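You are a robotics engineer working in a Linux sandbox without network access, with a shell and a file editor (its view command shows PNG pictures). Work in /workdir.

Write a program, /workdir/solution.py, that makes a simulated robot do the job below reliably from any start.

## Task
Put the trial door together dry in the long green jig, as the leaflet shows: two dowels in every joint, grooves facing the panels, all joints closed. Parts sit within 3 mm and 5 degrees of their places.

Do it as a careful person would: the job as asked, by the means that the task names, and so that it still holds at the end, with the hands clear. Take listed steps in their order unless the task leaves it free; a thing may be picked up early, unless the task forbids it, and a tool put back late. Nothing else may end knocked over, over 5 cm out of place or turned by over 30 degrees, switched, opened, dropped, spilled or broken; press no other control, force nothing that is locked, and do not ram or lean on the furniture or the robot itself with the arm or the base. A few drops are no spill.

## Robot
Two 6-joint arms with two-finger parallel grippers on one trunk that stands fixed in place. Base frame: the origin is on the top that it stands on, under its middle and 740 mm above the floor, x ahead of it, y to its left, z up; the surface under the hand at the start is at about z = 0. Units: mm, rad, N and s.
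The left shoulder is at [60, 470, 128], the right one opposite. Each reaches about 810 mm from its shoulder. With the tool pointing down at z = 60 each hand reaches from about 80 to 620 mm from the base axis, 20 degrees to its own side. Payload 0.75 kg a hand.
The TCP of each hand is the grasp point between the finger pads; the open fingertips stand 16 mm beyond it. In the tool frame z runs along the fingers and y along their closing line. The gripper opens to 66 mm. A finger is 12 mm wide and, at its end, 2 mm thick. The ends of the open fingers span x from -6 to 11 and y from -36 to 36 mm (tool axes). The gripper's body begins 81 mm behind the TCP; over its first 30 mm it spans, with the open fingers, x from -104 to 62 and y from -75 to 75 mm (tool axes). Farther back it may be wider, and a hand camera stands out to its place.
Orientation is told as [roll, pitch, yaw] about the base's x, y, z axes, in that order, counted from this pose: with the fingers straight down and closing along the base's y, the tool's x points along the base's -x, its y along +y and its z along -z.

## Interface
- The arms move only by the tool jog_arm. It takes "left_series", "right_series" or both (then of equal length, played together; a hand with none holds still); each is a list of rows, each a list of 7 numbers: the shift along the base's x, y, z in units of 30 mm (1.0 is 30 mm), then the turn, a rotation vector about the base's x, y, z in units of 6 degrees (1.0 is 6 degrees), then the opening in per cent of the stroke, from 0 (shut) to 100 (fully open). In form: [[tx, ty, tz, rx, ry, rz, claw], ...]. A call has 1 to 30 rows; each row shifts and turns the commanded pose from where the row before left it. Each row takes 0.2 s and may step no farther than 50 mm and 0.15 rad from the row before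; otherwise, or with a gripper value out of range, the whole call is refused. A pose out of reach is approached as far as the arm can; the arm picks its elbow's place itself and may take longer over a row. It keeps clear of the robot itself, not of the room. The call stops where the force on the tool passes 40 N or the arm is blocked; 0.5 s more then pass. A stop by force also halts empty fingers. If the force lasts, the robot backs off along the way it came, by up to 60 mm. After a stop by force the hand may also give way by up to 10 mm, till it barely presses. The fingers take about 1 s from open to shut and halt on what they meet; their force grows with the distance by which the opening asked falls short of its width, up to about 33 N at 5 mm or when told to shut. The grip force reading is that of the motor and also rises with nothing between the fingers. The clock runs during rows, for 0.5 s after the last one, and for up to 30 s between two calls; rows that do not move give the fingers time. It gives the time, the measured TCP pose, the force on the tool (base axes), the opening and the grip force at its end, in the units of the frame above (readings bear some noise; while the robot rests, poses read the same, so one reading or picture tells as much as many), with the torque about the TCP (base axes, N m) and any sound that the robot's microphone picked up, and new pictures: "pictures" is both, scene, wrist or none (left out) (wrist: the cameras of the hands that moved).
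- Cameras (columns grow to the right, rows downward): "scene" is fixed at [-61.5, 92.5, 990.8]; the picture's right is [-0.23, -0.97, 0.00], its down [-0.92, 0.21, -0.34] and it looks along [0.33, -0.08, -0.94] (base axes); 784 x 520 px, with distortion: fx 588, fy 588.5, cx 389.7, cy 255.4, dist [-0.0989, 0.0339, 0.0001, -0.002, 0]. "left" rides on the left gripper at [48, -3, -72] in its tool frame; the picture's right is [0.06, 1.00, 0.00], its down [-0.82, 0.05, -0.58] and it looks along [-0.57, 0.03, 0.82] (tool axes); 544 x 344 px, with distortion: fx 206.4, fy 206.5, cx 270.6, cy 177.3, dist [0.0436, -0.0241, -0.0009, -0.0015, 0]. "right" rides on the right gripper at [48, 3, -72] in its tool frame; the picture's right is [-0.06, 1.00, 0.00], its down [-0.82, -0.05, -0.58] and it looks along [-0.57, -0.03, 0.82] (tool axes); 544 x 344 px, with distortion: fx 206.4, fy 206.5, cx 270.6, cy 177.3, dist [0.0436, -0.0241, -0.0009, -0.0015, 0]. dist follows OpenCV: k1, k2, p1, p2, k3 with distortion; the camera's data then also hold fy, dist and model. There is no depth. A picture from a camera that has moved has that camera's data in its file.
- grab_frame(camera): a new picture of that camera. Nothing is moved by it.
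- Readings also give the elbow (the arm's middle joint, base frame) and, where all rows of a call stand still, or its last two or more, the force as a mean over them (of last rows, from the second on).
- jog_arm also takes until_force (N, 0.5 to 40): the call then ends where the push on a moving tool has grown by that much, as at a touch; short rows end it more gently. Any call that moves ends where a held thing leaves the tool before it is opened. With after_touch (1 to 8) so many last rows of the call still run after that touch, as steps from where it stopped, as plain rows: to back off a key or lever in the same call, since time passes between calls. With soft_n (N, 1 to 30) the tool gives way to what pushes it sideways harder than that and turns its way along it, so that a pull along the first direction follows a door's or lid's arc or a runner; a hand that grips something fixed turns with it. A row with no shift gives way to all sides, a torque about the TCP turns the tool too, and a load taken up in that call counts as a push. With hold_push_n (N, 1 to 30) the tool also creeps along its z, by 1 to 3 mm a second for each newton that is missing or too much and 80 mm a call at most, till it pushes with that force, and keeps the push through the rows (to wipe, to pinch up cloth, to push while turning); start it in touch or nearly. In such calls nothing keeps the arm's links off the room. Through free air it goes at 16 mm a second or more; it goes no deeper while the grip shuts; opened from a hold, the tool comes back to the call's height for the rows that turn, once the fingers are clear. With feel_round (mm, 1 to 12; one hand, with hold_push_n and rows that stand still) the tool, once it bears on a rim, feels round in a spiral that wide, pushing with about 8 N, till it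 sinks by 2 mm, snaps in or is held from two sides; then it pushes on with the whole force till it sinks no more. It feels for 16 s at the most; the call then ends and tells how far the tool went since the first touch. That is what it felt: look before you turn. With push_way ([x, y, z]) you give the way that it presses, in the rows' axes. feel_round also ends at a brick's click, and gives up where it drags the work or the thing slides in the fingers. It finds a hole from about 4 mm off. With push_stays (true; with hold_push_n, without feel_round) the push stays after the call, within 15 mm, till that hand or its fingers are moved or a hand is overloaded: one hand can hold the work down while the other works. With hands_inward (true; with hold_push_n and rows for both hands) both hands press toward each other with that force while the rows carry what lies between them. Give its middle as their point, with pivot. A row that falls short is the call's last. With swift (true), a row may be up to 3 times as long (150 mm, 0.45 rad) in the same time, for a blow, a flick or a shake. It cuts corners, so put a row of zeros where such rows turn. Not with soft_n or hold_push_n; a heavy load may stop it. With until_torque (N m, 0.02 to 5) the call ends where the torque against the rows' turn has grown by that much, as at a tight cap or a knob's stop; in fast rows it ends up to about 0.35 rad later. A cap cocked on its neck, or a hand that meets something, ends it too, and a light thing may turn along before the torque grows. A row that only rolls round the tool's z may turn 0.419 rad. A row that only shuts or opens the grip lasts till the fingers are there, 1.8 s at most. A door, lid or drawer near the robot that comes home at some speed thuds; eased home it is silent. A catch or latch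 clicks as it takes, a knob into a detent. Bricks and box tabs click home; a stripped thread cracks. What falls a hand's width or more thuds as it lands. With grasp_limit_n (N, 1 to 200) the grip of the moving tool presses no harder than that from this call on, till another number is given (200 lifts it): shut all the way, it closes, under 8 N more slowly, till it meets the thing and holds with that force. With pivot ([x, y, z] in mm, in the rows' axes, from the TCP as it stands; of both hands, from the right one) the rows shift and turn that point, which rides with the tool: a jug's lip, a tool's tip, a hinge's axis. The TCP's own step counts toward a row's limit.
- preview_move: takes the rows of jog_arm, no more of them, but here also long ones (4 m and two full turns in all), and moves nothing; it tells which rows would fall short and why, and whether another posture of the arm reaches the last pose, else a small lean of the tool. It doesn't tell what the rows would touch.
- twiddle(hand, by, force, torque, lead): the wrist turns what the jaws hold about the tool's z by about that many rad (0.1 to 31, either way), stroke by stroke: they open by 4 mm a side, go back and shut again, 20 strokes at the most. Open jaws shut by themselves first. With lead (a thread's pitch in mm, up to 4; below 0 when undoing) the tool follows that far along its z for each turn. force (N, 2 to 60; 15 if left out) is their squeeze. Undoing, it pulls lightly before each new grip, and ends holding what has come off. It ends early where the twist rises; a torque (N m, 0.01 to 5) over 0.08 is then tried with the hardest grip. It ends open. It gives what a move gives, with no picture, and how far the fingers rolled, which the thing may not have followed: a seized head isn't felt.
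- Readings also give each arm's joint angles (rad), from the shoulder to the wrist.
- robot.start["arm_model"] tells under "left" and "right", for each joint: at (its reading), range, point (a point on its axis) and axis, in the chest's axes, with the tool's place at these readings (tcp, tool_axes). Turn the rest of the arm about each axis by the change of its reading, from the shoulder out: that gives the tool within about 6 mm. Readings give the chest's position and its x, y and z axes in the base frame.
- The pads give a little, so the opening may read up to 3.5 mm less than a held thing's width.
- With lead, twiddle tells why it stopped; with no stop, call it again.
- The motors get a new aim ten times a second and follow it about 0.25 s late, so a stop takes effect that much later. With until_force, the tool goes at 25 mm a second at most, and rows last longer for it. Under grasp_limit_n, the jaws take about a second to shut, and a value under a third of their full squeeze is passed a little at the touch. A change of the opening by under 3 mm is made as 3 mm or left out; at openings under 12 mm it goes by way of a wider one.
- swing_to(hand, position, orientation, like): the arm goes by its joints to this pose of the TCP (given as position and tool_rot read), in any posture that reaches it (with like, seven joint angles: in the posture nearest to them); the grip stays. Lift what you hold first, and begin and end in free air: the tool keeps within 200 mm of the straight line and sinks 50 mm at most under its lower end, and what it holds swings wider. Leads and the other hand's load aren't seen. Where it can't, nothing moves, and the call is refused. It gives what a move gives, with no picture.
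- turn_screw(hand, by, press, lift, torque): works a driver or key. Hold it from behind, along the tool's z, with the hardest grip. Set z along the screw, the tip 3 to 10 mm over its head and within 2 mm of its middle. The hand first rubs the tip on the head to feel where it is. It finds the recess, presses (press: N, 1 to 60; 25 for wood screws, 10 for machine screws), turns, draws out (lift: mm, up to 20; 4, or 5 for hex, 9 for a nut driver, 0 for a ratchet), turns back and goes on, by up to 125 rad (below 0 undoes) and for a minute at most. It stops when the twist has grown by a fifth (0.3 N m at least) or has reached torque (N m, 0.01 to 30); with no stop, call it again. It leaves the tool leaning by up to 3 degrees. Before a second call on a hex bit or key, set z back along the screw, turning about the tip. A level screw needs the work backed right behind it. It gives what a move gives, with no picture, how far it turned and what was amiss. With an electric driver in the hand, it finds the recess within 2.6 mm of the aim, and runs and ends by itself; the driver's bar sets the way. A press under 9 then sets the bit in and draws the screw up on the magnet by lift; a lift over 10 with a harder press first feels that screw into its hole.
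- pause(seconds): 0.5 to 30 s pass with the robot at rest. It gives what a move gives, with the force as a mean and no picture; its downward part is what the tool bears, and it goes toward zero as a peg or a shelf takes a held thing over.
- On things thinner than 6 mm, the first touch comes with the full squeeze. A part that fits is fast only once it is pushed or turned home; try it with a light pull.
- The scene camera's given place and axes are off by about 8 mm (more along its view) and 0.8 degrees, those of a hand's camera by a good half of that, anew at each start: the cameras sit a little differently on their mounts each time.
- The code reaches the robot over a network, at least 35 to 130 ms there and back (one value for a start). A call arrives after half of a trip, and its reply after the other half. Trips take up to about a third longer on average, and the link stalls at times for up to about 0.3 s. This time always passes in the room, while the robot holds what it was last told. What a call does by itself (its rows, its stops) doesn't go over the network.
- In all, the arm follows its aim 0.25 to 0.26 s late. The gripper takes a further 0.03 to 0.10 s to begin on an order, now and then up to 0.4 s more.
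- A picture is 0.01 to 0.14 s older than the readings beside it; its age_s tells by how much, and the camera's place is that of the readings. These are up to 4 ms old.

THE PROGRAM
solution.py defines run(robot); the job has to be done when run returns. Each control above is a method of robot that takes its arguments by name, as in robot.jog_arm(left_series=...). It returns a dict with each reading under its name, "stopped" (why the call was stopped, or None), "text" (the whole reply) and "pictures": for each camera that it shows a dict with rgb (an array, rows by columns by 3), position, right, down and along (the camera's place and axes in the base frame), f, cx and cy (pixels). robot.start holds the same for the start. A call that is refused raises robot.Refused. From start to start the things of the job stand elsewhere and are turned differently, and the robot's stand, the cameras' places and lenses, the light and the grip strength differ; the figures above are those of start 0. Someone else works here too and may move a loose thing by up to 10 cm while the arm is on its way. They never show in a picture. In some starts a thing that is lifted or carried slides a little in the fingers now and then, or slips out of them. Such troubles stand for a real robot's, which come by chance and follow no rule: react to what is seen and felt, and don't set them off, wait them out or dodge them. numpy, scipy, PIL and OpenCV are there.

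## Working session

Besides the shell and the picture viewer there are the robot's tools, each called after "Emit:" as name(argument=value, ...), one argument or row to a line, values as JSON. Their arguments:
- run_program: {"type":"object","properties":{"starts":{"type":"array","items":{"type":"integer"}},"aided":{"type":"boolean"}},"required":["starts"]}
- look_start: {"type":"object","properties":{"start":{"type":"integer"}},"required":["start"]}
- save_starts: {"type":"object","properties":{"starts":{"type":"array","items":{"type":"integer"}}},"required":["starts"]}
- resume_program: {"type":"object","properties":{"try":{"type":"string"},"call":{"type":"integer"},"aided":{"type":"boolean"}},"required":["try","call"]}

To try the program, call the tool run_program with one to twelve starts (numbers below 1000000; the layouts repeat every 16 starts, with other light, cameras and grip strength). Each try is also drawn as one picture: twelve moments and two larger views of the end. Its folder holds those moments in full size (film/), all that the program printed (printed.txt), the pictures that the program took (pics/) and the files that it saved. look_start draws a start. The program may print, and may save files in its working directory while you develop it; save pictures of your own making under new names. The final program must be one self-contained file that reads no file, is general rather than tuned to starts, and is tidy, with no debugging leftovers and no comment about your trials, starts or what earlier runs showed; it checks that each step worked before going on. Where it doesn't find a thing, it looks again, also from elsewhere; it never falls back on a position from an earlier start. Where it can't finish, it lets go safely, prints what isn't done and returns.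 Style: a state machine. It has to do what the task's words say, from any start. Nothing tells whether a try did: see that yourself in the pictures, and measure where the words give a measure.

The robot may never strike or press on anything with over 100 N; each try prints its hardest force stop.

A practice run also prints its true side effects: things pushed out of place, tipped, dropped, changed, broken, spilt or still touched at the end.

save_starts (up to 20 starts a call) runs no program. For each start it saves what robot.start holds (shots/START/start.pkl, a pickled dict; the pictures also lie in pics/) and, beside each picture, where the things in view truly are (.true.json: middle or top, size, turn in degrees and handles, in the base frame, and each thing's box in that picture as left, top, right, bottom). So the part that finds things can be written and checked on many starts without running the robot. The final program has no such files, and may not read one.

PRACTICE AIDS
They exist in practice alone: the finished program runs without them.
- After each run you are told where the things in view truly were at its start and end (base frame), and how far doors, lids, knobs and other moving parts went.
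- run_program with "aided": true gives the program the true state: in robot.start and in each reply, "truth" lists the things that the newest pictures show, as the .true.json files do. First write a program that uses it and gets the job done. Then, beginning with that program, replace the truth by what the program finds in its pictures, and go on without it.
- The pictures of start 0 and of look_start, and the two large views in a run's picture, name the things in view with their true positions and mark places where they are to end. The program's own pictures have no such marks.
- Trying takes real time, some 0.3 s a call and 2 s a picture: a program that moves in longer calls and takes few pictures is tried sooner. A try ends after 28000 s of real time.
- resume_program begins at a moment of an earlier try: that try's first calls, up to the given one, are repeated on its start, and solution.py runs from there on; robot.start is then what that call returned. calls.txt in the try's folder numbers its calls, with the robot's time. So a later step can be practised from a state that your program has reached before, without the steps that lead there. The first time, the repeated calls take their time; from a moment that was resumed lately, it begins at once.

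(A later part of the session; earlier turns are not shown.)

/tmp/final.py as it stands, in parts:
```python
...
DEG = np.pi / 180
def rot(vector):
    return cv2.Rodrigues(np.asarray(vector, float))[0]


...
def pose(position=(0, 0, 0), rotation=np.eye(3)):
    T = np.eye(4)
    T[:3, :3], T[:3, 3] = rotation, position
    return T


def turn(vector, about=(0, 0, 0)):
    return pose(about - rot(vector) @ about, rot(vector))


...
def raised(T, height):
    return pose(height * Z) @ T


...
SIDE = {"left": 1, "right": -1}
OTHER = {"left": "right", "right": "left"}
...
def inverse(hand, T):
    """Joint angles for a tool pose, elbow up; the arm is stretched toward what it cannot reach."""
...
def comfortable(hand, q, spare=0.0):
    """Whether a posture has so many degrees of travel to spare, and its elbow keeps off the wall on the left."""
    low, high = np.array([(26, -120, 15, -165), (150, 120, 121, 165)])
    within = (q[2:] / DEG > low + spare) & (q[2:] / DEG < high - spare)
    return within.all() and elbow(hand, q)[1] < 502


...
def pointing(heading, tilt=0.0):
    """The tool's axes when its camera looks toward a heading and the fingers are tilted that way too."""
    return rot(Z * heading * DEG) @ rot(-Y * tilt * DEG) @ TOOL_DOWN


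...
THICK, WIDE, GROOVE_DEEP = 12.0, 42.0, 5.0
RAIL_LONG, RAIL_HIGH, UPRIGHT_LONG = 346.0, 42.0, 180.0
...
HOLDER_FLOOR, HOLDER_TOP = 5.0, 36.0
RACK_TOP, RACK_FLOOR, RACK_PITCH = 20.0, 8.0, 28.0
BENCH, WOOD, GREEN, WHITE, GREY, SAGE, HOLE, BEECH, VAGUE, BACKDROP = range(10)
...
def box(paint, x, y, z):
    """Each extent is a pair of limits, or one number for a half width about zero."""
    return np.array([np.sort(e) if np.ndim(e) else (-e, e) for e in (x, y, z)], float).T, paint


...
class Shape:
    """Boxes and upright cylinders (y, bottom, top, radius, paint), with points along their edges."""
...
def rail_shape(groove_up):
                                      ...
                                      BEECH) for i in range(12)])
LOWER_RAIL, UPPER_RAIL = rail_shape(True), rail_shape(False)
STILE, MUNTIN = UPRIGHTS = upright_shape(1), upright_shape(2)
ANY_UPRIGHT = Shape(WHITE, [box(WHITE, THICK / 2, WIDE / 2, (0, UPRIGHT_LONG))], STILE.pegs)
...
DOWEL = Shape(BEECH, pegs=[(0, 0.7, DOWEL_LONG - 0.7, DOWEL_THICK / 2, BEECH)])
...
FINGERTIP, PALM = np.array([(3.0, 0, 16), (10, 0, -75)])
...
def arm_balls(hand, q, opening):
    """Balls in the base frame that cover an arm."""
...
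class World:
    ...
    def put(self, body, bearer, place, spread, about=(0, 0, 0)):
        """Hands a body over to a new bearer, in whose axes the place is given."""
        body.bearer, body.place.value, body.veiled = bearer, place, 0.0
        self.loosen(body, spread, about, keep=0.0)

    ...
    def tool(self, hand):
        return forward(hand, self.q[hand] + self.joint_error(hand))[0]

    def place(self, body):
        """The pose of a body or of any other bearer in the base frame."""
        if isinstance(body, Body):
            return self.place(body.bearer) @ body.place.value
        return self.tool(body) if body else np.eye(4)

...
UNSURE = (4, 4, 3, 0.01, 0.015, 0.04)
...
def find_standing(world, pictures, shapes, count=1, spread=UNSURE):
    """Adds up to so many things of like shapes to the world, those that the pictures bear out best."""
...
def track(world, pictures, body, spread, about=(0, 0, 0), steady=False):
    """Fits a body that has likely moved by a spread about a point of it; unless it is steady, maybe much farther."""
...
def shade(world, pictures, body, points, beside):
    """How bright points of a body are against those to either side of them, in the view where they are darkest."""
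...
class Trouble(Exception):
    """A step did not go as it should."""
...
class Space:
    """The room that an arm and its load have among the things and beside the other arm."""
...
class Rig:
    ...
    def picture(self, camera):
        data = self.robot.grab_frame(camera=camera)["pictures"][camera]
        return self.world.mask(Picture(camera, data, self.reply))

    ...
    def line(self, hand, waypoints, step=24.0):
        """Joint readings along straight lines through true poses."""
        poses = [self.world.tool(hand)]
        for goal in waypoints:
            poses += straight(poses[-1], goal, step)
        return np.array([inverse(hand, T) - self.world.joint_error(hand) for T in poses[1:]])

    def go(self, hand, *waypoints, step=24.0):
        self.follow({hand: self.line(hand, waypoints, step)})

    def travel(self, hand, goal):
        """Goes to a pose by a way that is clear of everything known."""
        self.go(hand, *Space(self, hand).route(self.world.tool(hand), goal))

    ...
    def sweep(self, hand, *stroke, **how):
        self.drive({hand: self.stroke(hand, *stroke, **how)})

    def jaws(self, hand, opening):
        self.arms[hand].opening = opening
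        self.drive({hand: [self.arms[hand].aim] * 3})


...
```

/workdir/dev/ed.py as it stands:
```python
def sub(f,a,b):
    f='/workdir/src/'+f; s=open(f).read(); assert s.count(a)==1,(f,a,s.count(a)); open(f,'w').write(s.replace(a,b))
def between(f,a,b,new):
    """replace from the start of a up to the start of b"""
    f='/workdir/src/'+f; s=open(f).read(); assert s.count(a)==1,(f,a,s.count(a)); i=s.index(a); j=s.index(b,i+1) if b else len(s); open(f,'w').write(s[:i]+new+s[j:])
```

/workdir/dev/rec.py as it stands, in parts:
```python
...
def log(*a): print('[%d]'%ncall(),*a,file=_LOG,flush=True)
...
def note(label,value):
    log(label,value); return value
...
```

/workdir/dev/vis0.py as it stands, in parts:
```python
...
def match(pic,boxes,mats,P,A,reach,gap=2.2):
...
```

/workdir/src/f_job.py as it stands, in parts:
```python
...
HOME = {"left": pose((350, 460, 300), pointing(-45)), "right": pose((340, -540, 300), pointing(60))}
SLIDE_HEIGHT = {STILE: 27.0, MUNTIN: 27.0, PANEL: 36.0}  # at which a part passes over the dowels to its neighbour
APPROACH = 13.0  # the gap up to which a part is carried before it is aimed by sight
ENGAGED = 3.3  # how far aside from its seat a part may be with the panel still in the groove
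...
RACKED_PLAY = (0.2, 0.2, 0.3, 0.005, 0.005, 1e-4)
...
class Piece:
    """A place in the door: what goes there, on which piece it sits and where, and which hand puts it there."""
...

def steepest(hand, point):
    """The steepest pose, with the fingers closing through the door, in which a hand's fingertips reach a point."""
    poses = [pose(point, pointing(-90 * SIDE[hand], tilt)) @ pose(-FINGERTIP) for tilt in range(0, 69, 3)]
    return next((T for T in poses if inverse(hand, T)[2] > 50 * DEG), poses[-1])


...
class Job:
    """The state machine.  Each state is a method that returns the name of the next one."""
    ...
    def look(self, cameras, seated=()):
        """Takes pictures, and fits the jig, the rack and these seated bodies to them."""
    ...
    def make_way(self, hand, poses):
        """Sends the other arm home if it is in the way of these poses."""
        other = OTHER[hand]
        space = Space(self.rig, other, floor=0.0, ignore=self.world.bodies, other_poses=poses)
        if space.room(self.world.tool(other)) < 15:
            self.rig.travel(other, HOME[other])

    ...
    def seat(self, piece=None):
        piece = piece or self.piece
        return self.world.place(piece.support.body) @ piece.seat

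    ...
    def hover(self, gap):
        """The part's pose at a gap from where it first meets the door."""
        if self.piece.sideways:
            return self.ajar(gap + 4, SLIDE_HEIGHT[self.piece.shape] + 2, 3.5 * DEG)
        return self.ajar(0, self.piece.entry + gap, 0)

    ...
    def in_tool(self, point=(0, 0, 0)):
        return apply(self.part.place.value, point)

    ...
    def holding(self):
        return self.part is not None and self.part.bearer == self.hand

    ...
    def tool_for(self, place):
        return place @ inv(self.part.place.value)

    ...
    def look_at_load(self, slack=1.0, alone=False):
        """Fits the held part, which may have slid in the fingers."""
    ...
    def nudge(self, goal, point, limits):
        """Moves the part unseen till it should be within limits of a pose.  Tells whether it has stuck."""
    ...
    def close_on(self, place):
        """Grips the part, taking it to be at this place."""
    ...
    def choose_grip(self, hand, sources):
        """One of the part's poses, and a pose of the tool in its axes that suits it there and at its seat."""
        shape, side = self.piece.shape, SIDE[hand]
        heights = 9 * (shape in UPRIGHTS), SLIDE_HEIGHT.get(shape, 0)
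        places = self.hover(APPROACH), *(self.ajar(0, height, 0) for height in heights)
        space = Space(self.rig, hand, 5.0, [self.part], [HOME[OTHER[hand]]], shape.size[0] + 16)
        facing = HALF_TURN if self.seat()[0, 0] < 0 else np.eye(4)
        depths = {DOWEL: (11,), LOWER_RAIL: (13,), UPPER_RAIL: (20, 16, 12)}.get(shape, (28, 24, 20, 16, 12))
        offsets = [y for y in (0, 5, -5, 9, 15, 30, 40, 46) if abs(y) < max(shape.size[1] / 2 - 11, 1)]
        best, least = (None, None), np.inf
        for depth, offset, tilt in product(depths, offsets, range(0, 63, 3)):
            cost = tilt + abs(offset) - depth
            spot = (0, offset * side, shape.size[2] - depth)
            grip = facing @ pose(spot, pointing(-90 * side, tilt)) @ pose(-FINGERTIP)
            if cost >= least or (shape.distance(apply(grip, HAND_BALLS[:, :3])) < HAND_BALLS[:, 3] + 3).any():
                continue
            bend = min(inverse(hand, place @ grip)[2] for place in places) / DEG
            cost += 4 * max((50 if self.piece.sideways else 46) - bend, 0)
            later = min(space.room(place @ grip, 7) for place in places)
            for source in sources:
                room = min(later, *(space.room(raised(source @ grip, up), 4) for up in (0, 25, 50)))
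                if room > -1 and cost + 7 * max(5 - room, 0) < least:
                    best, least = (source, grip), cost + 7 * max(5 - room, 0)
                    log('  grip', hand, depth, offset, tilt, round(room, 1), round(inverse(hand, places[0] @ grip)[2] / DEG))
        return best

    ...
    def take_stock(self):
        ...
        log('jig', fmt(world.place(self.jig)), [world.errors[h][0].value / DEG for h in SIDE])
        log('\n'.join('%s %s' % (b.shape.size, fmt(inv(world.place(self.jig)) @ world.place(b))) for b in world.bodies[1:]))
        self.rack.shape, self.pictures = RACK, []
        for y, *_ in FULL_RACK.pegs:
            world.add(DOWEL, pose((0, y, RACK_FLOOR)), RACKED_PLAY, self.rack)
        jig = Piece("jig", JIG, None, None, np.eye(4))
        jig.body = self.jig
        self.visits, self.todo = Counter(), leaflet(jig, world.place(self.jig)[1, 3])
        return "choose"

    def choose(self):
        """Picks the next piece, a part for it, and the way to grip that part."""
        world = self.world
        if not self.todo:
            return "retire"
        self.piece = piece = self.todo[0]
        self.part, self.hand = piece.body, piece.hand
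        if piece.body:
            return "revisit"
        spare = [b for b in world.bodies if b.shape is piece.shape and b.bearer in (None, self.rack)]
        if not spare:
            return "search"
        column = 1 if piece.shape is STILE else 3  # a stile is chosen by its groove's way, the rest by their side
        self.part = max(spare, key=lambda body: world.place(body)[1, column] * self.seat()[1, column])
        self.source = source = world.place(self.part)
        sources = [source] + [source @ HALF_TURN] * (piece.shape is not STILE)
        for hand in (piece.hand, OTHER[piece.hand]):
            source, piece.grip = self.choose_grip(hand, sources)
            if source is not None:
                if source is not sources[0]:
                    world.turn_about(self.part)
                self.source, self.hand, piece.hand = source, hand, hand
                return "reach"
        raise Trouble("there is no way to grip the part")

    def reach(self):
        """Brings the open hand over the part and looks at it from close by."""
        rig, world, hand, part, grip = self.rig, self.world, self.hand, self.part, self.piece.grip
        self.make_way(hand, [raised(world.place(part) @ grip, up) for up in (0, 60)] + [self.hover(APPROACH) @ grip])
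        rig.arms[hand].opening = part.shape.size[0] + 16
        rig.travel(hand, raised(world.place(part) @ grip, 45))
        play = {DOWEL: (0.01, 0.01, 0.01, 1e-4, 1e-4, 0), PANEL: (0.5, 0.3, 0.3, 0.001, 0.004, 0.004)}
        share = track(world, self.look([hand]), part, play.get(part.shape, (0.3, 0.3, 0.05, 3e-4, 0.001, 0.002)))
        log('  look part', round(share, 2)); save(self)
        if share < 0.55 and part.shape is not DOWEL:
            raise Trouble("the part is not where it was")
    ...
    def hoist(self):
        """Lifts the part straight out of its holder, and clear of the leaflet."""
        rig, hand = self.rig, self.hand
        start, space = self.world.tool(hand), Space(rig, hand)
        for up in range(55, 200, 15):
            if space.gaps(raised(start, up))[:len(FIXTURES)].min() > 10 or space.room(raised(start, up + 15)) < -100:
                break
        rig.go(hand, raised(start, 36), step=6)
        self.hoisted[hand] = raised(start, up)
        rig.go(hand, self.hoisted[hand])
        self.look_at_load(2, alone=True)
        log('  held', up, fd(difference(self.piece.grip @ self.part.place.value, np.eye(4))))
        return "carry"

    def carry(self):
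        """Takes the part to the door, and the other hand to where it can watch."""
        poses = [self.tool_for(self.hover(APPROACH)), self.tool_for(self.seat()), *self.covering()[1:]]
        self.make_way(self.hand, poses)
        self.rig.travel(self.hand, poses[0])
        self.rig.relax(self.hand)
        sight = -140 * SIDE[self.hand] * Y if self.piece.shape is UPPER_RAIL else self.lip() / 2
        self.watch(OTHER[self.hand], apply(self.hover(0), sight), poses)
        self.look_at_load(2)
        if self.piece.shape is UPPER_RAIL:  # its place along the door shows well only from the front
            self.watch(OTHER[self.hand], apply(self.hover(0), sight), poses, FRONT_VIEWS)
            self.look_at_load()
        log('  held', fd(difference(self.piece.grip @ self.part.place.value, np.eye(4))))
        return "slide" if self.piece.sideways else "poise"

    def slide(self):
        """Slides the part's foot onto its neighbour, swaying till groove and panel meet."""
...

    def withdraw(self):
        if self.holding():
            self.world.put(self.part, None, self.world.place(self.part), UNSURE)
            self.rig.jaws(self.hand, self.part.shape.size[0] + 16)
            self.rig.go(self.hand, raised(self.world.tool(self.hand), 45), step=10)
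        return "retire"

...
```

View /workdir/pics/a.png

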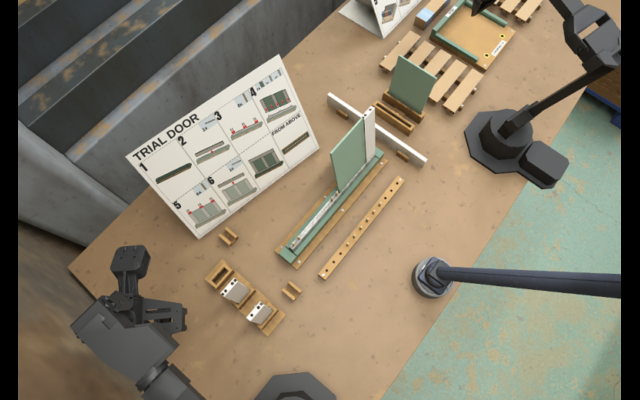

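```bash
cd /workdir && cat > /tmp/ho.py <<'EOF'
exec(open('/workdir/dev/dbg.py').read())
for picker in SIDE:
  taker=OTHER[picker]; s=SIDE[picker]
  for way in (1,-1):     # the flat rail's side (x) from which the taker comes
    for o1,t1,o2,t2 in ((15,15,15,30),(15,30,15,30),(9,30,9,30),(0,15,15,30),(0,15,20,36),(0,30,15,36),(5,21,15,36),(9,21,15,36),(0,0,20,39)):
        flat=pose((240,0,290))@turn(-way*45*DEG*Y)
        T1=flat@pose((0,o1*s,3),pointing(-90*s,t1))@pose(-FINGERTIP)
        rail=flat@pose((-way*21,0,6),rot(way*90*DEG*Y))
        T2=rail@pose((0,-o2*s,29),pointing(90*s,t2))@pose(-FINGERTIP)
        q1,q2=inverse(picker,T1),inverse(taker,T2)
        g=[]
        for w1,w2 in ((42,28),(60,12)):
            a,b=arm_balls(picker,q1,w1),arm_balls(taker,q2,w2)
            g.append((cdist(a[:,:3],b[:,:3])-a[:,3:]-b[:,3]).min())
        print(picker,way,o1,t1,o2,t2,np.round(g,1),comfortable(picker,q1,5),comfortable(taker,q2,5),np.round(q1/DEG),np.round(q2/DEG))
EOF
python3 /tmp/ho.py; python3 -c "
import cv2
im=cv2.imread('runs/041_start38/film.png'); cv2.imwrite('pics/a.png',im[600:,:640])"
```

```text
left 1 15 15 15 30 [22.8 24.6] True True [ 86.   9.  77. -43.  75.  -7.] [ 48.  24.  56.  53.  99. -20.]
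left 1 15 30 15 30 [27.4 27.5] True True [ 83.  -1.  92. -42.  54.  -6.] [ 48.  24.  56.  53.  99. -20.]
left 1 9 30 9 30 [15.9 16.1] True True [ 83.  -0.  91. -42.  55.  -6.] [ 49.  25.  54.  53.  99. -19.]
left 1 0 15 15 30 [7.9 9.8] True True [ 86.  12.  72. -43.  76.  -7.] [ 48.  24.  56.  53.  99. -20.]
left 1 0 15 20 36 [14.5 17.1] True True [ 86.  12.  72. -43.  76.  -7.] [ 47.  18.  67.  55.  91. -24.]
left 1 0 30 15 36 [14.1 15.2] True True [ 83.   1.  89. -42.  55.  -6.] [ 47.  19.  66.  55.  91. -24.]
left 1 5 21 15 36 [16.3 18.4] True True [ 85.   6.  81. -43.  68.  -6.] [ 47.  19.  66.  55.  91. -24.]
left 1 9 21 15 36 [20.1 22.2] True True [ 85.   5.  82. -43.  67.  -6.] [ 47.  19.  66.  55.  91. -24.]
left 1 0 0 20 39 [ 8.8 13.3] True True [ 87.  25.  51. -45.  97. -12.] [ 46.  15.  71.  56.  88. -26.]
left -1 15 15 15 30 [23.2 25. ] False True [ 51.  48.  11.  56. 123.  -1.] [ 83.  -1.  91. -41.  55.  -7.]
left -1 15 30 15 30 [27.4 27.5] True True [ 48.  23.  58.  53.  98. -21.] [ 83.  -1.  91. -41.  55.  -7.]
left -1 9 30 9 30 [15.9 16.1] True True [ 48.  25.  56.  53.  98. -20.] [ 83.  -0.  89. -41.  56.  -7.]
left -1 0 15 15 30 [14.6 16.5] False True [ 52.  48.  11.  56. 122.  -1.] [ 83.  -1.  91. -41.  55.  -7.]
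left -1 0 15 20 36 [21.  23.8] False True [ 52.  48.  11.  56. 122.  -1.] [ 81.  -6.  97. -40.  47.  -8.]
left -1 0 30 15 36 [14.1 15.2] True True [ 49.  26.  53.  53.  98. -19.] [ 81.  -5.  96. -40.  47.  -8.]
left -1 5 21 15 36 [16.3 18.4] True True [ 50.  36.  34.  52. 111. -12.] [ 81.  -5.  96. -40.  47.  -8.]
left -1 9 21 15 36 [20.1 22.2] True True [ 50.  35.  37.  52. 111. -13.] [ 81.  -5.  96. -40.  47.  -8.]
left -1 0 0 20 39 [35.4 39. ] False True [ 55.  50.  11.  54. 134.  -2.] [ 79.  -7. 100. -39.  42.  -8.]
right 1 15 15 15 30 [22.8 24.6] True True [ 86.   9.  77. -43.  75.  -7.] [ 48.  24.  56.  53.  99. -20.]
right 1 15 30 15 30 [27.4 27.5] True True [ 83.  -1.  92. -42.  54.  -6.] [ 48.  24.  56.  53.  99. -20.]
right 1 9 30 9 30 [15.9 16.1] True True [ 83.  -0.  91. -42.  55.  -6.] [ 49.  25.  54.  53.  99. -19.]
right 1 0 15 15 30 [7.9 9.8] True True [ 86.  12.  72. -43.  76.  -7.] [ 48.  24.  56.  53.  99. -20.]
right 1 0 15 20 36 [14.5 17.1] True True [ 86.  12.  72. -43.  76.  -7.] [ 47.  18.  67.  55.  91. -24.]
right 1 0 30 15 36 [14.1 15.2] True True [ 83.   1.  89. -42.  55.  -6.] [ 47.  19.  66.  55.  91. -24.]
right 1 5 21 15 36 [16.3 18.4] True True [ 85.   6.  81. -43.  68.  -6.] [ 47.  19.  66.  55.  91. -24.]
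right 1 9 21 15 36 [20.1 22.2] True True [ 85.   5.  82. -43.  67.  -6.] [ 47.  19.  66.  55.  91. -24.]
right 1 0 0 20 39 [ 8.8 13.3] True True [ 87.  25.  51. -45.  97. -12.] [ 46.  15.  71.  56.  88. -26.]
right -1 15 15 15 30 [23.2 25. ] False True [ 51.  48.  11.  56. 123.  -1.] [ 83.  -1.  91. -41.  55.  -7.]
right -1 15 30 15 30 [27.4 27.5] True True [ 48.  23.  58.  53.  98. -21.] [ 83.  -1.  91. -41.  55.  -7.]
right -1 9 30 9 30 [15.9 16.1] True True [ 48.  25.  56.  53.  98. -20.] [ 83.  -0.  89. -41.  56.  -7.]
right -1 0 15 15 30 [14.6 16.5] False True [ 52.  48.  11.  56. 122.  -1.] [ 83.  -1.  91. -41.  55.  -7.]
right -1 0 15 20 36 [21.  23.8] False True [ 52.  48.  11.  56. 122.  -1.] [ 81.  -6.  97. -40.  47.  -8.]
right -1 0 30 15 36 [14.1 15.2] True True [ 49.  26.  53.  53.  98. -19.] [ 81.  -5.  96. -40.  47.  -8.]
right -1 5 21 15 36 [16.3 18.4] True True [ 50.  36.  34.  52. 111. -12.] [ 81.  -5.  96. -40.  47.  -8.]
right -1 9 21 15 36 [20.1 22.2] True True [ 50.  35.  37.  52. 111. -13.] [ 81.  -5.  96. -40.  47.  -8.]
right -1 0 0 20 39 [35.4 39. ] False True [ 55.  50.  11.  54. 134.  -2.] [ 79.  -7. 100. -39.  42.  -8.]
```

View /workdir/pics/a.png

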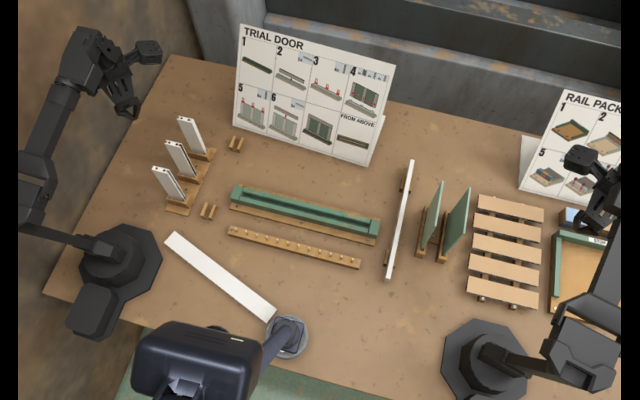

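```bash
cd /workdir && grep -h 'bores' runs/059_*/log.txt | cut -c1-120 | head -6; cat > /tmp/e1.py <<'EOF'
exec(open('/workdir/dev/ed.py').read())
F='f_job.py'
sub('b_shapes.py','''LOWER_RAIL, UPPER_RAIL = rail_shape(True), rail_shape(False)
''','''LOWER_RAIL, UPPER_RAIL = RAILS = rail_shape(True), rail_shape(False)
FALLEN_RAIL = Shape(WHITE, [box(WHITE, RAIL_HIGH / 2, RAIL_LONG / 2, (0, THICK))])
''')
sub(F,'''        space = Space(self.rig, hand, 5.0, [self.part]''','''        space = Space(self.rig, hand, -3.0 if shape is FALLEN_RAIL else 5.0, [self.part]''')
sub(F,'''        depths = {DOWEL: (11,), LOWER_RAIL: (13,), UPPER_RAIL: (20, 16, 12)}.get(shape, (28, 24, 20, 16, 12))
''','''        depths = GRIP_DEPTHS.get(shape, (28, 24, 20, 16, 12))
''')
sub(F,'''APPROACH = 13.0 ''','''GRIP_DEPTHS = {DOWEL: (11,), LOWER_RAIL: (13,), UPPER_RAIL: (20, 16, 12), FALLEN_RAIL: (9,)}
APPROACH = 13.0 ''')
sub(F,'''        return "slide" if self.piece.sideways else "poise"

    def slide(self):''','''        if self.piece.shape is FALLEN_RAIL:
            return "offer"
        return "slide" if self.piece.sideways else "poise"

    def slide(self):''')
sub(F,'''                return "choose"
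        raise Trouble("the part cannot be found")
''','''                return "choose"
        if shape in RAILS and find_standing(world, pictures, [FALLEN_RAIL]):
            hand = "left" if world.place(world.bodies[-1])[1, 3] > 0 else "right"
            aloft = inv(world.place(self.jig)) @ pose((200, 80 * SIDE[hand], 240))
            self.todo.insert(0, Piece("fallen rail", FALLEN_RAIL, hand, (self.done + self.todo)[0].support, aloft))
            return "choose"
        raise Trouble("the part cannot be found")

    def offer(self):
        """Holds out a rail that has lain flat, and is gripped by its edges, with its upper edge to the other hand."""
        rig, giver, rail = self.rig, self.hand, self.todo[1]
        front = [(-RAIL_HIGH / 2, y, THICK / 2) for y in range(-120, 121, 10)]
        grooved = note('groove', shade(self.world, [rig.picture(OTHER[giver])], self.part, front, 4.5 * Z)) < 0.8
        way = -1 if grooved == (rail.shape is LOWER_RAIL) else 1
        rig.travel(OTHER[giver], HOME[OTHER[giver]])
        rig.travel(giver, self.tool_for(self.hover(APPROACH) @ turn(-45 * DEG * way * Y)))
        on_edge = pose((-way * RAIL_HIGH / 2, 0, THICK / 2), rot(90 * DEG * way * Y))
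        self.world.put(self.part, giver, self.part.place.value @ on_edge, np.divide(UNSURE, 4))
        self.part.shape, self.source = rail.shape, self.source @ on_edge
        self.piece, self.todo = rail, self.todo[1:]
        self.hand = rail.hand = OTHER[giver]
        rail.grip = grip_at(rail.hand, 20, RAIL_HIGH - 16, 36)
        return "take_over"

    def take_over(self):
        """Takes the rail from the other hand by its faces."""
        rig, world, hand, giver = self.rig, self.world, self.hand, OTHER[self.hand]
        if not self.holding():
            rig.jaws(hand, THICK + 16)
            rig.travel(hand, world.place(self.part) @ raised(self.piece.grip, 45))
            note('offered', track(world, self.look([hand]), self.part, RACKED_PLAY))
            self.close_on(world.place(self.part))
        rig.jaws(giver, RAIL_HIGH + 16)
        rig.go(giver, world.tool(giver) @ pose(-45 * Z), step=10)
        self.source = self.seat()
        return "carry"
''')
sub(F,'''            spot = (0, offset * side, shape.size[2] - depth)
            grip = facing @ pose(spot, pointing(-90 * side, tilt)) @ pose(-FINGERTIP)
''','''            grip = facing @ grip_at(hand, offset, shape.size[2] - depth, tilt)
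''')
sub(F,'''        shape, side = self.piece.shape, SIDE[hand]
        heights =''','''        shape = self.piece.shape
        heights =''')
sub(F,'''def steepest(hand, point):''','''def grip_at(hand, offset, height, tilt):
    """The tool's pose in a part's axes when it grips so far toward the hand's own side, and is tilted that way."""
    return pose((0, offset * SIDE[hand], height), pointing(-90 * SIDE[hand], tilt)) @ pose(-FINGERTIP)


def steepest(hand, point):''')
sub(F,'''    poses = [pose(point, pointing(-90 * SIDE[hand], tilt)) @ pose(-FINGERTIP) for tilt in range(0, 69, 3)]''','''    poses = [pose(point) @ grip_at(hand, 0, 0, tilt) for tilt in range(0, 69, 3)]''')
between(F,'''        rig, hand = self.rig, self.hand
        if self.holding() and not self.piece.body:
            goal = self.tool_for(self.source)''','''    def withdraw''','''        if not self.part or self.part.bearer not in SIDE or self.piece.body:
            return "withdraw"
        rig, goal = self.rig, self.tool_for(self.source)
        self.hand = hand = self.part.bearer
        rim = RACK_TOP - RACK_FLOOR if self.part.shape is DOWEL else HOLDER_TOP - HOLDER_FLOOR
        rig.go(hand, raised(self.world.tool(hand), 20), step=5)
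        self.make_way(hand, [goal, raised(goal, 60)])
        rig.travel(hand, raised(goal, 50))
        self.look_at_load(2, alone=True)
        self.nudge(lambda: raised(self.source, rim + 4), 0 * Z, (0.6, 0.6, 2, 0.01, 0.01, 0.01))
        path = rig.line(hand, [self.tool_for(raised(self.source, rim - 9))], step=0.3)
        rig.sweep(hand, path, self.in_tool(), (2.5, 2.5), pace=0.7)
        rig.go(hand, self.tool_for(self.source), step=3)
        return "withdraw"

''')
EOF
python3 /tmp/e1.py; sed -i "s/l=re.sub(r\"note\\\\('\\\\w+', (.\*)\\\\)\\$\",r'\\\\1',l)/l=re.sub(r\"note\\\\('\\\\w+', (.*)\\\\)( < [\\\\d.]+|)\$\",r'\\\\1\\\\2',l)/" dev/fin.py; grep -n "note" dev/fin.py; python3 dev/fin.py /tmp/final.py; cat > dev/go1.py <<'EOF'
_leaflet=leaflet
leaflet=lambda *a:_leaflet(*a)[:1]
@recorded
def run(robot):
    job=Job(robot)
    try: job.run()
    finally:
        print('state',job.state,job.piece and job.piece.name,'done',len(job.done))
EOF
python3 dev/mk.py dev/go1.py; python3 - <<'EOF'
import glob,re
for d in sorted(glob.glob('/workdir/runs/059_*')+glob.glob('/workdir/runs/053_*')):
    print(d[-11:],int(d.split('start')[1])%16,[re.sub(' +',' ',l.strip())[15:] for l in open(d+'/log.txt') if re.match(r'(\[\d+\] )?\[ 12. 346.  42.\]',l)])
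EOF
```

```text
[31] bores [0.46 0.99] ends [[0.35, 1.0], [0.54, 0.98], [0.43, 0.3]]
[32] bores [0.99 0.34] ends [[0.35, 1.0], [0.56, 0.98], [0.38, 0.48]]
[31] bores [0.99 0.67] ends [[0.4099999964237213, 1.0], [0.5699999928474426, 0.9800000190734863], [0.5, 0.34999999403953
[32] bores [0.98 0.36] ends [[0.36000001430511475, 1.0], [0.5699999928474426, 0.9800000190734863], [0.44999998807907104,
[31] bores [0.99 0.41] ends [[0.63, 0.95], [0.38, 1.0], [0.34, 0.49]]
[32] bores [0.3  0.99] ends [[0.37, 1.0], [0.53, 0.98], [0.48, 0.31]]
7:    l=re.sub(r"note\('\w+', (.*)\)( < [\d.]+|)$",r'\1\2',l)
undefined: set()
unused: set()
attributes never read: set()
long 1458 130 space = Space(self.rig, hand, -3.0 if shape is FALLEN_RAIL else 5.0, [
2043 lines 105892 bytes
053_start61 13 [' [ 46.9 -248.2 5.8] [-0.04 0.19 89.95]', ' [ 45.9 247.9 8.3] [ 0.08 0.28 90.11]']
053_start62 14 [' [ 46.3 -247.9 6.9] [-0.39 0.16 89.96]', ' [130.6 -18. 2.2] [ 0.03 -3.49 14.27]']
053_start63 15 [' [ 46.3 -248.1 5.7] [-0.33 0.04 89.99]', ' [ 46. 248. 6.6] [-0.1 -0.2 89.99]']
053_start64 0 [' [ 46.6 -247.7 5.4] [-0.13 0.05 89.99]', ' [ 46.2 248.1 7.4] [-0.3 -0.3 90.17]']
053_start65 1 [' [ 82.3 100.6 0.6] [ 0.01 -1.58 -0.03]', ' [ 46.4 -248.9 5.9] [-0.12 0.68 90. ]']
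053_start66 2 [' [149.1 26.8 3. ] [-0.28 -4.17 6.76]', ' [ 46.7 -248.5 5.9] [-0.26 0.46 89.97]']
053_start67 3 [' [84.5 87.2 2.9] [-0.26 -2.63 9.94]', ' [ 46.3 -248.4 6.5] [-0.16 0.63 90.04]']
053_start68 4 [' [ 45.9 -247.7 6.7] [-0.14 -0.18 89.96]', ' [ -8.3 217.5 1.8] [-0.14 -0.77 84. ]']
053_start69 5 [' [138.3 -35.4 2.8] [ -0.05 2.97 174.85]', ' [ 45.9 -248.2 6.6] [ 0.14 0.27 90. ]']
053_start70 6 [' [ 45.9 -247.7 6.7] [-0.12 -0.02 89.96]', ' [-188.8 149.1 1.2] [ -0.17 -0.99 161.65]']
053_start71 7 [' [ 46.1 -248.1 6.2] [-0.23 0.2 89.98]', ' [134.9 -41.8 2.4] [ 0. -3.12 10.51]']
053_start74 10 [' [145.6 -3.3 3.9] [-0.3 -3.17 11.27]', ' [ 46.1 -247.9 6.9] [-0.16 0.61 89.92]']
059_start72 8 [' [ 97.5 118.8 5.3] [-0.23 -3.5 24.37]', ' [ 46.1 -248.8 7. ] [-0.27 0.76 90.04]']
059_start73 9 [' [ 46. -248.2 6.3] [-0.07 0.06 89.99]', ' [ 45.5 248.3 8.6] [-0.12 -0.39 89.98]']
059_start75 11 [' [ 45.9 -247.6 6.6] [-0.11 0.38 89.96]', ' [-181.4 -12.5 -0.2] [0.12 0.18 3.79]']
059_start76 12 [' [ 45.9 -248.3 7. ] [-0.13 0.43 89.93]', ' [ 45.8 248.7 7.7] [-0.16 -0.63 90.04]']
059_start77 13 [' [ 46.1 -248.2 7.3] [-0.32 0.63 89.98]', ' [ 46.2 247.9 7.2] [-0.19 -0.15 90.09]']
059_start78 14 [' [130. -18.4 2.5] [-0.06 -3.5 14.18]', ' [ 46.1 -248.3 6.7] [-0.33 0.34 89.95]']
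059_start79 15 [' [ 46.4 -248.4 5.9] [-0.13 0.26 90.01]', ' [ 45.7 248.7 8. ] [-0.08 -0.5 90.06]']
059_start80 0 [' [ 46.2 -248.3 6.9] [-0.2 0.64 89.9 ]', ' [ 46.1 248. 7.2] [-0.32 -0.64 90.06]']
059_start81 1 [' [ 83.4 100.5 0.8] [ -0.42 2.54 179.95]', ' [ 46.8 -248.9 5.4] [-0.14 0.65 90.06]']
059_start82 2 [' [149.3 26.9 2.5] [-0.09 -3.31 6.86]', ' [ 46.5 -248.5 6.6] [ 0.03 0.43 90. ]']
059_start83 3 [' [83.4 86.3 1. ] [-0.07 -2.44 9.94]', ' [ 45.8 -248.6 5.7] [ 0.04 0.26 89.99]']
059_start87 7 [' [ 46.3 -247.6 6.9] [-0.59 0.09 90.05]', ' [134.5 -41.8 3. ] [-0.26 -3.1 10.44]']
```

```bash
cd /workdir && cat > /tmp/e1.py <<'EOF'
exec(open('/workdir/dev/ed.py').read())
sub('f_job.py','''-3.0 if shape is FALLEN_RAIL else 5.0,''','''1.0,''')
EOF
python3 /tmp/e1.py; cat > dev/go1.py <<'EOF'
_leaflet=leaflet
leaflet=lambda *a:_leaflet(*a)[:1]
_hoist=Job.hoist
LAID=[]
def lay(self):
    """practice only: lays the rail flat once"""
    if LAID or self.visits['search']: return _hoist(self)
    LAID.append(1); rig,hand=self.rig,self.hand
    way=1 if int(abs(rig.robot.start['left_ft_force'][0])*10)%2 else -1
    rig.go(hand,raised(self.world.tool(hand),36),step=6)
    rig.go(hand,self.tool_for(self.source@pose(5*Z)@turn(way*21*DEG*Y)),step=6)
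    rig.jaws(hand,66.); rig.go(hand,raised(self.world.tool(hand),60))
    raise Trouble('laid flat')
Job.hoist=lay
@recorded
def run(robot):
    job=Job(robot)
    try: job.run()
    finally:
        print('state',job.state,job.piece and job.piece.name,'done',len(job.done))
EOF
python3 dev/mk.py dev/go1.py
```

```text
(no output)
```

Emit:
run_program(
  starts=[38,62,65,66,67,68,69,70,71,72,74,75],
)

```text
start 38: the program ran to its end; ended at 198 s after 69 calls; force stops 0; side effects: none; picture: runs/064_start38/film.png
truly, at the start (base frame, mm): 
truly, at the end (base frame, mm): 
The door is together.
state None bottom rail done 1

start 62: the program ran to its end; ended at 276 s after 98 calls; force stops 0; side effects: none; picture: runs/064_start62/film.png
truly, at the start (base frame, mm): 
truly, at the end (base frame, mm): 
The door is together.
state None bottom rail done 1

start 65: the program ran to its end; ended at 496 s after 161 calls; force stops 0; side effects: none; picture: runs/064_start65/film.png
truly, at the start (base frame, mm): 
truly, at the end (base frame, mm): 
Not done: fallen rail, bottom rail (there is no way to grip the part)
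state None fallen rail done 0

start 66: the program ran to its end; ended at 503 s after 161 calls; force stops 0; side effects: none; picture: runs/064_start66/film.png
truly, at the start (base frame, mm): 
truly, at the end (base frame, mm): 
Not done: fallen rail, bottom rail (there is no way to grip the part)
state None fallen rail done 0

start 67: the program ran to its end; ended at 257 s after 96 calls; force stops 0; side effects: none; picture: runs/064_start67/film.png
truly, at the start (base frame, mm): 
truly, at the end (base frame, mm): 
The door is together.
state None bottom rail done 1

start 68: the program ran to its end; ended at 278 s after 103 calls; force stops 0; side effects: none; picture: runs/064_start68/film.png
truly, at the start (base frame, mm): 
truly, at the end (base frame, mm): 
The door is together.
state None bottom rail done 1

start 69: the program ran to its end; ended at 516 s after 168 calls; force stops 0; side effects: none; picture: runs/064_start69/film.png
truly, at the start (base frame, mm): 
truly, at the end (base frame, mm): 
The door is together.
state None bottom rail done 1

start 70: the program ran to its end; ended at 197 s after 69 calls; force stops 0; side effects: none; picture: runs/064_start70/film.png
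truly, at the start (base frame, mm): 
truly, at the end (base frame, mm): 
The door is together.
state None bottom rail done 1

start 71: the program ran to its end; ended at 382 s after 144 calls; force stops 0; side effects: none; picture: runs/064_start71/film.png
truly, at the start (base frame, mm): 
truly, at the end (base frame, mm): 
Not done: bottom rail (there is no free way)
state None bottom rail done 0

start 72: the program ran to its end; ended at 276 s after 103 calls; force stops 0; side effects: none; picture: runs/064_start72/film.png
truly, at the start (base frame, mm): 
truly, at the end (base frame, mm): 
The door is together.
state None bottom rail done 1

start 74: the program ran to its end; ended at 267 s after 99 calls; force stops 0; side effects: none; picture: runs/064_start74/film.png
truly, at the start (base frame, mm): 
truly, at the end (base frame, mm): 
The door is together.
state None bottom rail done 1

start 75: the program ran to its end; ended at 375 s after 131 calls; force stops 0; side effects: none; picture: runs/064_start75/film.png
truly, at the start (base frame, mm): 
truly, at the end (base frame, mm): 
The door is together.
state None bottom rail done 1
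```

```bash
cd /workdir; for s in 38 62 65 66 67 68 69 70 71 72 74 75; do echo "== $s"; dev/lr 064_start$s 38 300 110 | grep 'TROUBLE\|STOP\| fit \|groove\|offered\|held\|RESULT\|width' | awk '{k=$0; sub(/^\[[0-9]+\] /,"",k); if(c[k]++<1) print}' | head -22; done; python3 - <<'EOF'
import cv2,numpy as np
ims=[cv2.putText(np.ascontiguousarray(cv2.imread(f'/workdir/runs/064_start{s}/film.png')[600:,20:620]),str(s),(5,25),0,1,(0,255,255),2) for s in (62,65,66,69,71,75)]
cv2.imwrite('/workdir/pics/a.png',np.vstack([np.hstack(ims[:3]),np.hstack(ims[3:])]))
EOF
```

```text
== 38
[40] TROUBLE hoist a move was cut short
[47] held [ 0.29 0.15 -0.56 -0.31 -0.27 0.04]
[66] RESULT bottom rail [-0.06 0.32 -0.24 -0.15 -0.06 0. ] 0.77 0.0
== 62
[41] width 11.4 29.9
[45] TROUBLE hoist laid flat
[60] fit [ 12. 346. 42.] [440.9 47.5 2.7] [ 0.13 -0.18 14.98] 80
[73] held 55 [ 0.07 -5.46 3.87 0.27 0.12 0.02]
[79] held [ 0.18 -5.27 4.29 0.33 -0.01 0.03]
[95] RESULT bottom rail [ 0.01 0.06 -0.43 -0.12 0.01 -0. ] 0.69 0.0
== 65
[40] width 11.2 28.4
[44] TROUBLE hoist laid flat
[75] fit [ 42. 346. 12.] [381.9 148.7 1.1] [ -0.11 -0.09 179.15] 84
[75] fit [ 42. 346. 12.] [383.1 333.4 1.9] [ 0.52 -0.91 -0.07] 51
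[75] fit [ 42. 346. 12.] [383.5 333.7 3.3] [ 0.57 -0.84 -0.11] 51
[75] fit [ 42. 346. 12.] [383.2 334.1 3.5] [ 0.48 -0.79 -0.03] 51
[75] fit [ 42. 346. 12.] [380. -35. -0.7] [ 0.3 0.06 -0.81] 49
[75] fit [ 42. 346. 12.] [379.7 -35.5 -0.4] [ 0.09 0.02 -0.98] 48
[75] fit [ 42. 346. 12.] [380.4 -39.9 0.5] [-0.07 -0.11 -0.86] 46
[75] fit [ 42. 346. 12.] [519.3 49.1 -2.6] [ 0.26 0.02 173.76] 45
[75] TROUBLE choose there is no way to grip the part
[89] fit [ 42. 346. 12.] [381.4 148.7 1.5] [ 0.05 0.54 179.04] 90
[89] fit [ 42. 346. 12.] [384.8 334.6 4. ] [ 0.23 0.01 -0.61] 48
[89] fit [ 42. 346. 12.] [383.9 337.8 1. ] [ 0.09 -0.3 -0.42] 48
[89] fit [ 42. 346. 12.] [517.6 48.1 -1.1] [ 0.37 -0.34 173.66] 48
[89] fit [ 42. 346. 12.] [383.7 338.3 0.9] [-0.1 -0.47 -0.48] 48
[89] fit [ 42. 346. 12.] [517.5 50.3 -0.8] [ -0.38 -0.4 174.42] 47
[89] fit [ 42. 346. 12.] [380.8 -41.3 3.6] [-0.04 -0.03 -0.69] 46
[89] fit [ 42. 346. 12.] [379.4 -35.8 0.4] [ 0.01 0.06 -0.94] 46
[89] fit [ 42. 346. 12.] [380.8 -41.4 3.6] [-0.06 -0.04 -0.67] 45
[103] fit [ 42. 346. 12.] [382. 149.2 0.9] [ 0.02 -0.77 -0.91] 89
[103] fit [ 42. 346. 12.] [380.6 -39. 1.8] [-0.12 0.04 -0.7 ] 47
== 66
[41] width 11.2 28.2
[45] TROUBLE hoist laid flat
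[60] fit [ 12. 346. 42.] [511.5 0. -2.9] [ 0.25 0.51 178.84] 71
[60] TROUBLE choose there is no way to grip the part
[74] fit [ 12. 346. 42.] [513.4 -29.9 1.6] [ 0.08 -0.46 -0.97] 46
[74] fit [ 12. 346. 42.] [444.2 14.8 3.6] [0.13 0.01 5.27] 46
[89] fit [ 42. 346. 12.] [441.2 14.7 1.2] [-0.06 0.13 5.7 ] 98
[89] fit [ 42. 346. 12.] [421.6 195.2 3.8] [0.17 0.86 5.87] 56
[89] fit [ 42. 346. 12.] [422.4 198.4 1.6] [0.12 0.37 5.87] 55
[89] fit [ 42. 346. 12.] [422.6 198.3 1.3] [-0.01 0.35 5.78] 54
[89] fit [ 42. 346. 12.] [550.6 -35.5 -1. ] [-0.24 0.5 -1.18] 47
[89] fit [ 42. 346. 12.] [549.9 -35.2 0.2] [-0.08 0.04 -1.07] 46
[89] fit [ 42. 346. 12.] [550.1 -41.6 -0.9] [-0.23 1.21 -1.18] 46
[89] fit [ 42. 346. 12.] [ 460.2 -173.5 0.3] [ 0.29 -0.22 5.69] 46
[89] fit [ 42. 346. 12.] [ 460.2 -174.3 0.4] [ 0.26 -0.19 5.69] 46
[103] fit [ 42. 346. 12.] [441.5 14.7 0.7] [-0.09 0.06 5.69] 96
[103] fit [ 42. 346. 12.] [549.1 45.2 3.4] [ 0.13 -0.51 178.9 ] 51
[103] fit [ 42. 346. 12.] [548.8 45.3 3.8] [ 0.05 -0.6 178.95] 51
[103] fit [ 42. 346. 12.] [549.1 45.3 3.4] [ -0.01 -0.57 178.99] 50
[103] fit [ 42. 346. 12.] [421.9 195.4 3.3] [0.24 0.47 5.91] 50
[103] fit [ 42. 346. 12.] [421.8 199.1 2.4] [0.17 0.42 5.93] 49
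[103] fit [ 42. 346. 12.] [421.2 199.8 3.3] [0. 0.51 5.83] 48
== 67
[41] width 11.3 33.4
[45] TROUBLE hoist laid flat
[60] fit [ 12. 346. 42.] [395.7 92.6 0.7] [-0.05 -0.1 10.74] 91
[69] width 11.3 32.8
[72] held 55 [ 0.14 -1.93 -7.26 0.98 -0.26 -0.06]
[78] held [ 0.67 -1.81 -7.01 1.09 -0.96 -0.06]
[92] RESULT bottom rail [-0.09 0.03 0.01 -0.15 -0.04 0. ] 0.78 0.0
== 68
[40] width 11.2 27.2
[44] TROUBLE hoist laid flat
[59] fit [ 12. 346. 42.] [309.3 216.9 0.8] [-0.21 -0.05 85.4 ] 83
[59] fit [ 12. 346. 42.] [513.6 12.2 -3.8] [ -0.05 0.53 178.2 ] 67
[59] fit [ 12. 346. 42.] [513.4 6.8 -3.6] [ -0.32 0.5 178.42] 67
[59] fit [ 12. 346. 42.] [515. 12.6 -2.1] [ -0.15 0.49 177.95] 66
[59] fit [ 12. 346. 42.] [123.9 230.1 3.8] [ 0.11 -0.21 85.7 ] 50
[59] fit [ 12. 346. 42.] [123.7 230.7 3.5] [ 0.42 -0.26 85.44] 50
[59] fit [ 12. 346. 42.] [123.6 230.4 3.6] [ 0.43 -0.24 85.58] 49
[69] width 11.4 27.3
[72] held 55 [-0.03 3.97 -8.49 1.83 0.35 0.42]
[79] held [ 0.2 4.22 -8.08 1.99 -0.09 0.28]
[99] RESULT bottom rail [ 0.07 0.12 0.12 -0.07 0.03 -0. ] 0.84 0.0
== 69
[41] width 11.5 26.0
[45] TROUBLE hoist laid flat
[60] fit [ 12. 346. 42.] [440.7 19.4 -0.7] [ -0.32 -0.73 175.17] 63
[60] fit [ 12. 346. 42.] [507.5 52.6 0.8] [-0.1 -0.56 3.38] 46
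[63] TROUBLE reach the part is not where it was
[77] fit [ 12. 346. 42.] [442.7 20.1 -3.9] [ -0.3 -0.08 175.11] 64
[77] fit [ 12. 346. 42.] [506.9 51.1 -0.6] [-0.1 -0.58 3.11] 47
[77] fit [ 12. 346. 42.] [508.7 55.3 0.7] [-0.07 -0.52 2.98] 45
[94] fit [ 12. 346. 42.] [441.7 19.2 -1.7] [ -0.1 -0.15 175.09] 61
[94] fit [ 12. 346. 42.] [441. 13.8 -0.9] [ -0.05 -0.17 175.05] 61
[94] fit [ 12. 346. 42.] [440.1 18.3 1.9] [ 0.32 -0.07 174.76] 58
[94] fit [ 12. 346. 42.] [439.5 9.3 0.8] [ -0.26 -0.76 175.18] 56
[94] fit [ 12. 346. 42.] [437.6 18.3 6.8] [ 0.16 -0.68 174.76] 53
[94] fit [ 12. 346. 42.] [437.1 8.3 5.8] [ 0.11 -0.68 174.78] 52
[109] fit [ 12. 346. 42.] [441.9 19.4 -2.4] [ -0.24 -0.16 175.09] 55
[109] fit [ 12. 346. 42.] [442.2 17.7 -3. ] [ -0.35 0.01 175.14] 55
[109] fit [ 12. 346. 42.] [440.5 18.2 0.8] [ 0.33 -0.1 174.75] 53
[109] fit [ 12. 346. 42.] [437.8 7.6 3.9] [ 0.18 -0.72 174.76] 47
[109] fit [ 12. 346. 42.] [437.6 18.4 7.1] [ -0.02 -0.7 174.87] 46
[109] fit [ 12. 346. 42.] [437.6 18.4 7.1] [ -0.07 -0.69 174.87] 45
[109] fit [ 42. 346. 12.] [436.6 20.7 1.1] [ 0.08 0.38 174.79] 98
[109] fit [ 42. 346. 12.] [ 417.6 -170. 2.4] [ 0.02 0.15 174.9 ] 52
== 70
[39] width 11.4 33.1
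[43] TROUBLE hoist a move was cut short
[50] held [ 1.08 0.15 0.28 -0.38 -1.25 0.12]
[66] RESULT bottom rail [-0.15 0.77 -0.05 -0.19 -0.09 -0. ] 0.79 0.0
== 71
[39] width 11.2 27.3
[43] TROUBLE hoist laid flat
[72] fit [ 12. 346. 42.] [516.3 73.8 -1.7] [ 0. -0.54 -0.06] 46
[72] fit [ 42. 346. 12.] [431.6 51.9 2.7] [-0.16 -0.07 10.51] 97
[72] fit [ 42. 346. 12.] [558.5 71.8 -2.1] [-0.04 0.5 -0.35] 50
[72] fit [ 42. 346. 12.] [557.2 69.7 -0.3] [-0.25 0.09 -0.51] 47
[72] fit [ 42. 346. 12.] [556.8 69.9 -0.1] [-0.18 -0.1 -0.44] 46
[72] fit [ 42. 346. 12.] [ 465. -131.1 4.6] [-0.21 -0.18 10.47] 45
[78] width 41.6 26.9
[81] held 55 [ 0.01 -0.6 -0.31 -0.34 -0.19 0.16]
[87] held [ 0.19 -0.21 -0.62 -0.45 -1.51 0.14]
[88] groove 0.481268
[96] offered 0.8865979381443299
[103] width 11.2 26.8
[107] TROUBLE take_over a move was cut short
[133] TROUBLE give_up there is no free way
== 72
[42] width 11.2 33.5
[46] TROUBLE hoist laid flat
[62] fit [ 12. 346. 42.] [423.6 169.2 1.7] [ 0.08 -0.19 24.29] 86
[71] width 11.2 33.6
[74] held 85 [-0.02 0. -3.46 0.34 -0.12 0.03]
[81] held [-0.01 0.2 -3.08 0.48 -0.09 0.06]
[100] RESULT bottom rail [ 0.2 0.13 0.04 -0.09 0.06 0. ] 0.66 0.0
== 74
[41] width 11.2 32.6
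[45] TROUBLE hoist laid flat
[60] fit [ 12. 346. 42.] [449. 5. 2.2] [-0.14 0.02 11.25] 81
[60] fit [ 12. 346. 42.] [502.4 3.5 -3.1] [ -0.26 0.56 178.08] 76
[70] width 11.2 33.2
[73] held 55 [ 0.11 -3.06 4.63 1.22 0.1 -0.01]
[79] held [ 0.32 -3.13 4.47 1.28 -0.19 -0.02]
[95] RESULT bottom rail [ 0.01 0.29 -0.17 -0.1 0. 0. ] 0.83 0.0
== 75
[41] TROUBLE hoist laid flat
[71] fit [ 42. 346. 12.] [156. 40.5 1. ] [-0.21 -0.44 3.76] 95
[71] fit [ 42. 346. 12.] [516.2 99.5 1.9] [ 0.01 0.43 11.39] 49
[71] fit [ 42. 346. 12.] [516.4 99.4 1.7] [ 0.25 0.5 11.55] 49
[71] fit [ 42. 346. 12.] [516.3 99.4 1.6] [ 0.07 0.66 11.43] 48
[77] width 41.4 32.6
[80] held 55 [ 0.05 -0.27 0.23 -0.89 0.24 -0.02]
[86] held [ 0.18 0.01 -0.05 -0.96 -0.59 -0.03]
[87] groove 1.0
[94] offered 0.8852459016393442
[101] width 11.2 32.4
[111] held [-0.13 0.05 0.88 0.02 0.28 -0.04]
[127] RESULT bottom rail [-0.04 0.09 -0.1 0.15 -0.04 -0. ] 0.75 0.0
```

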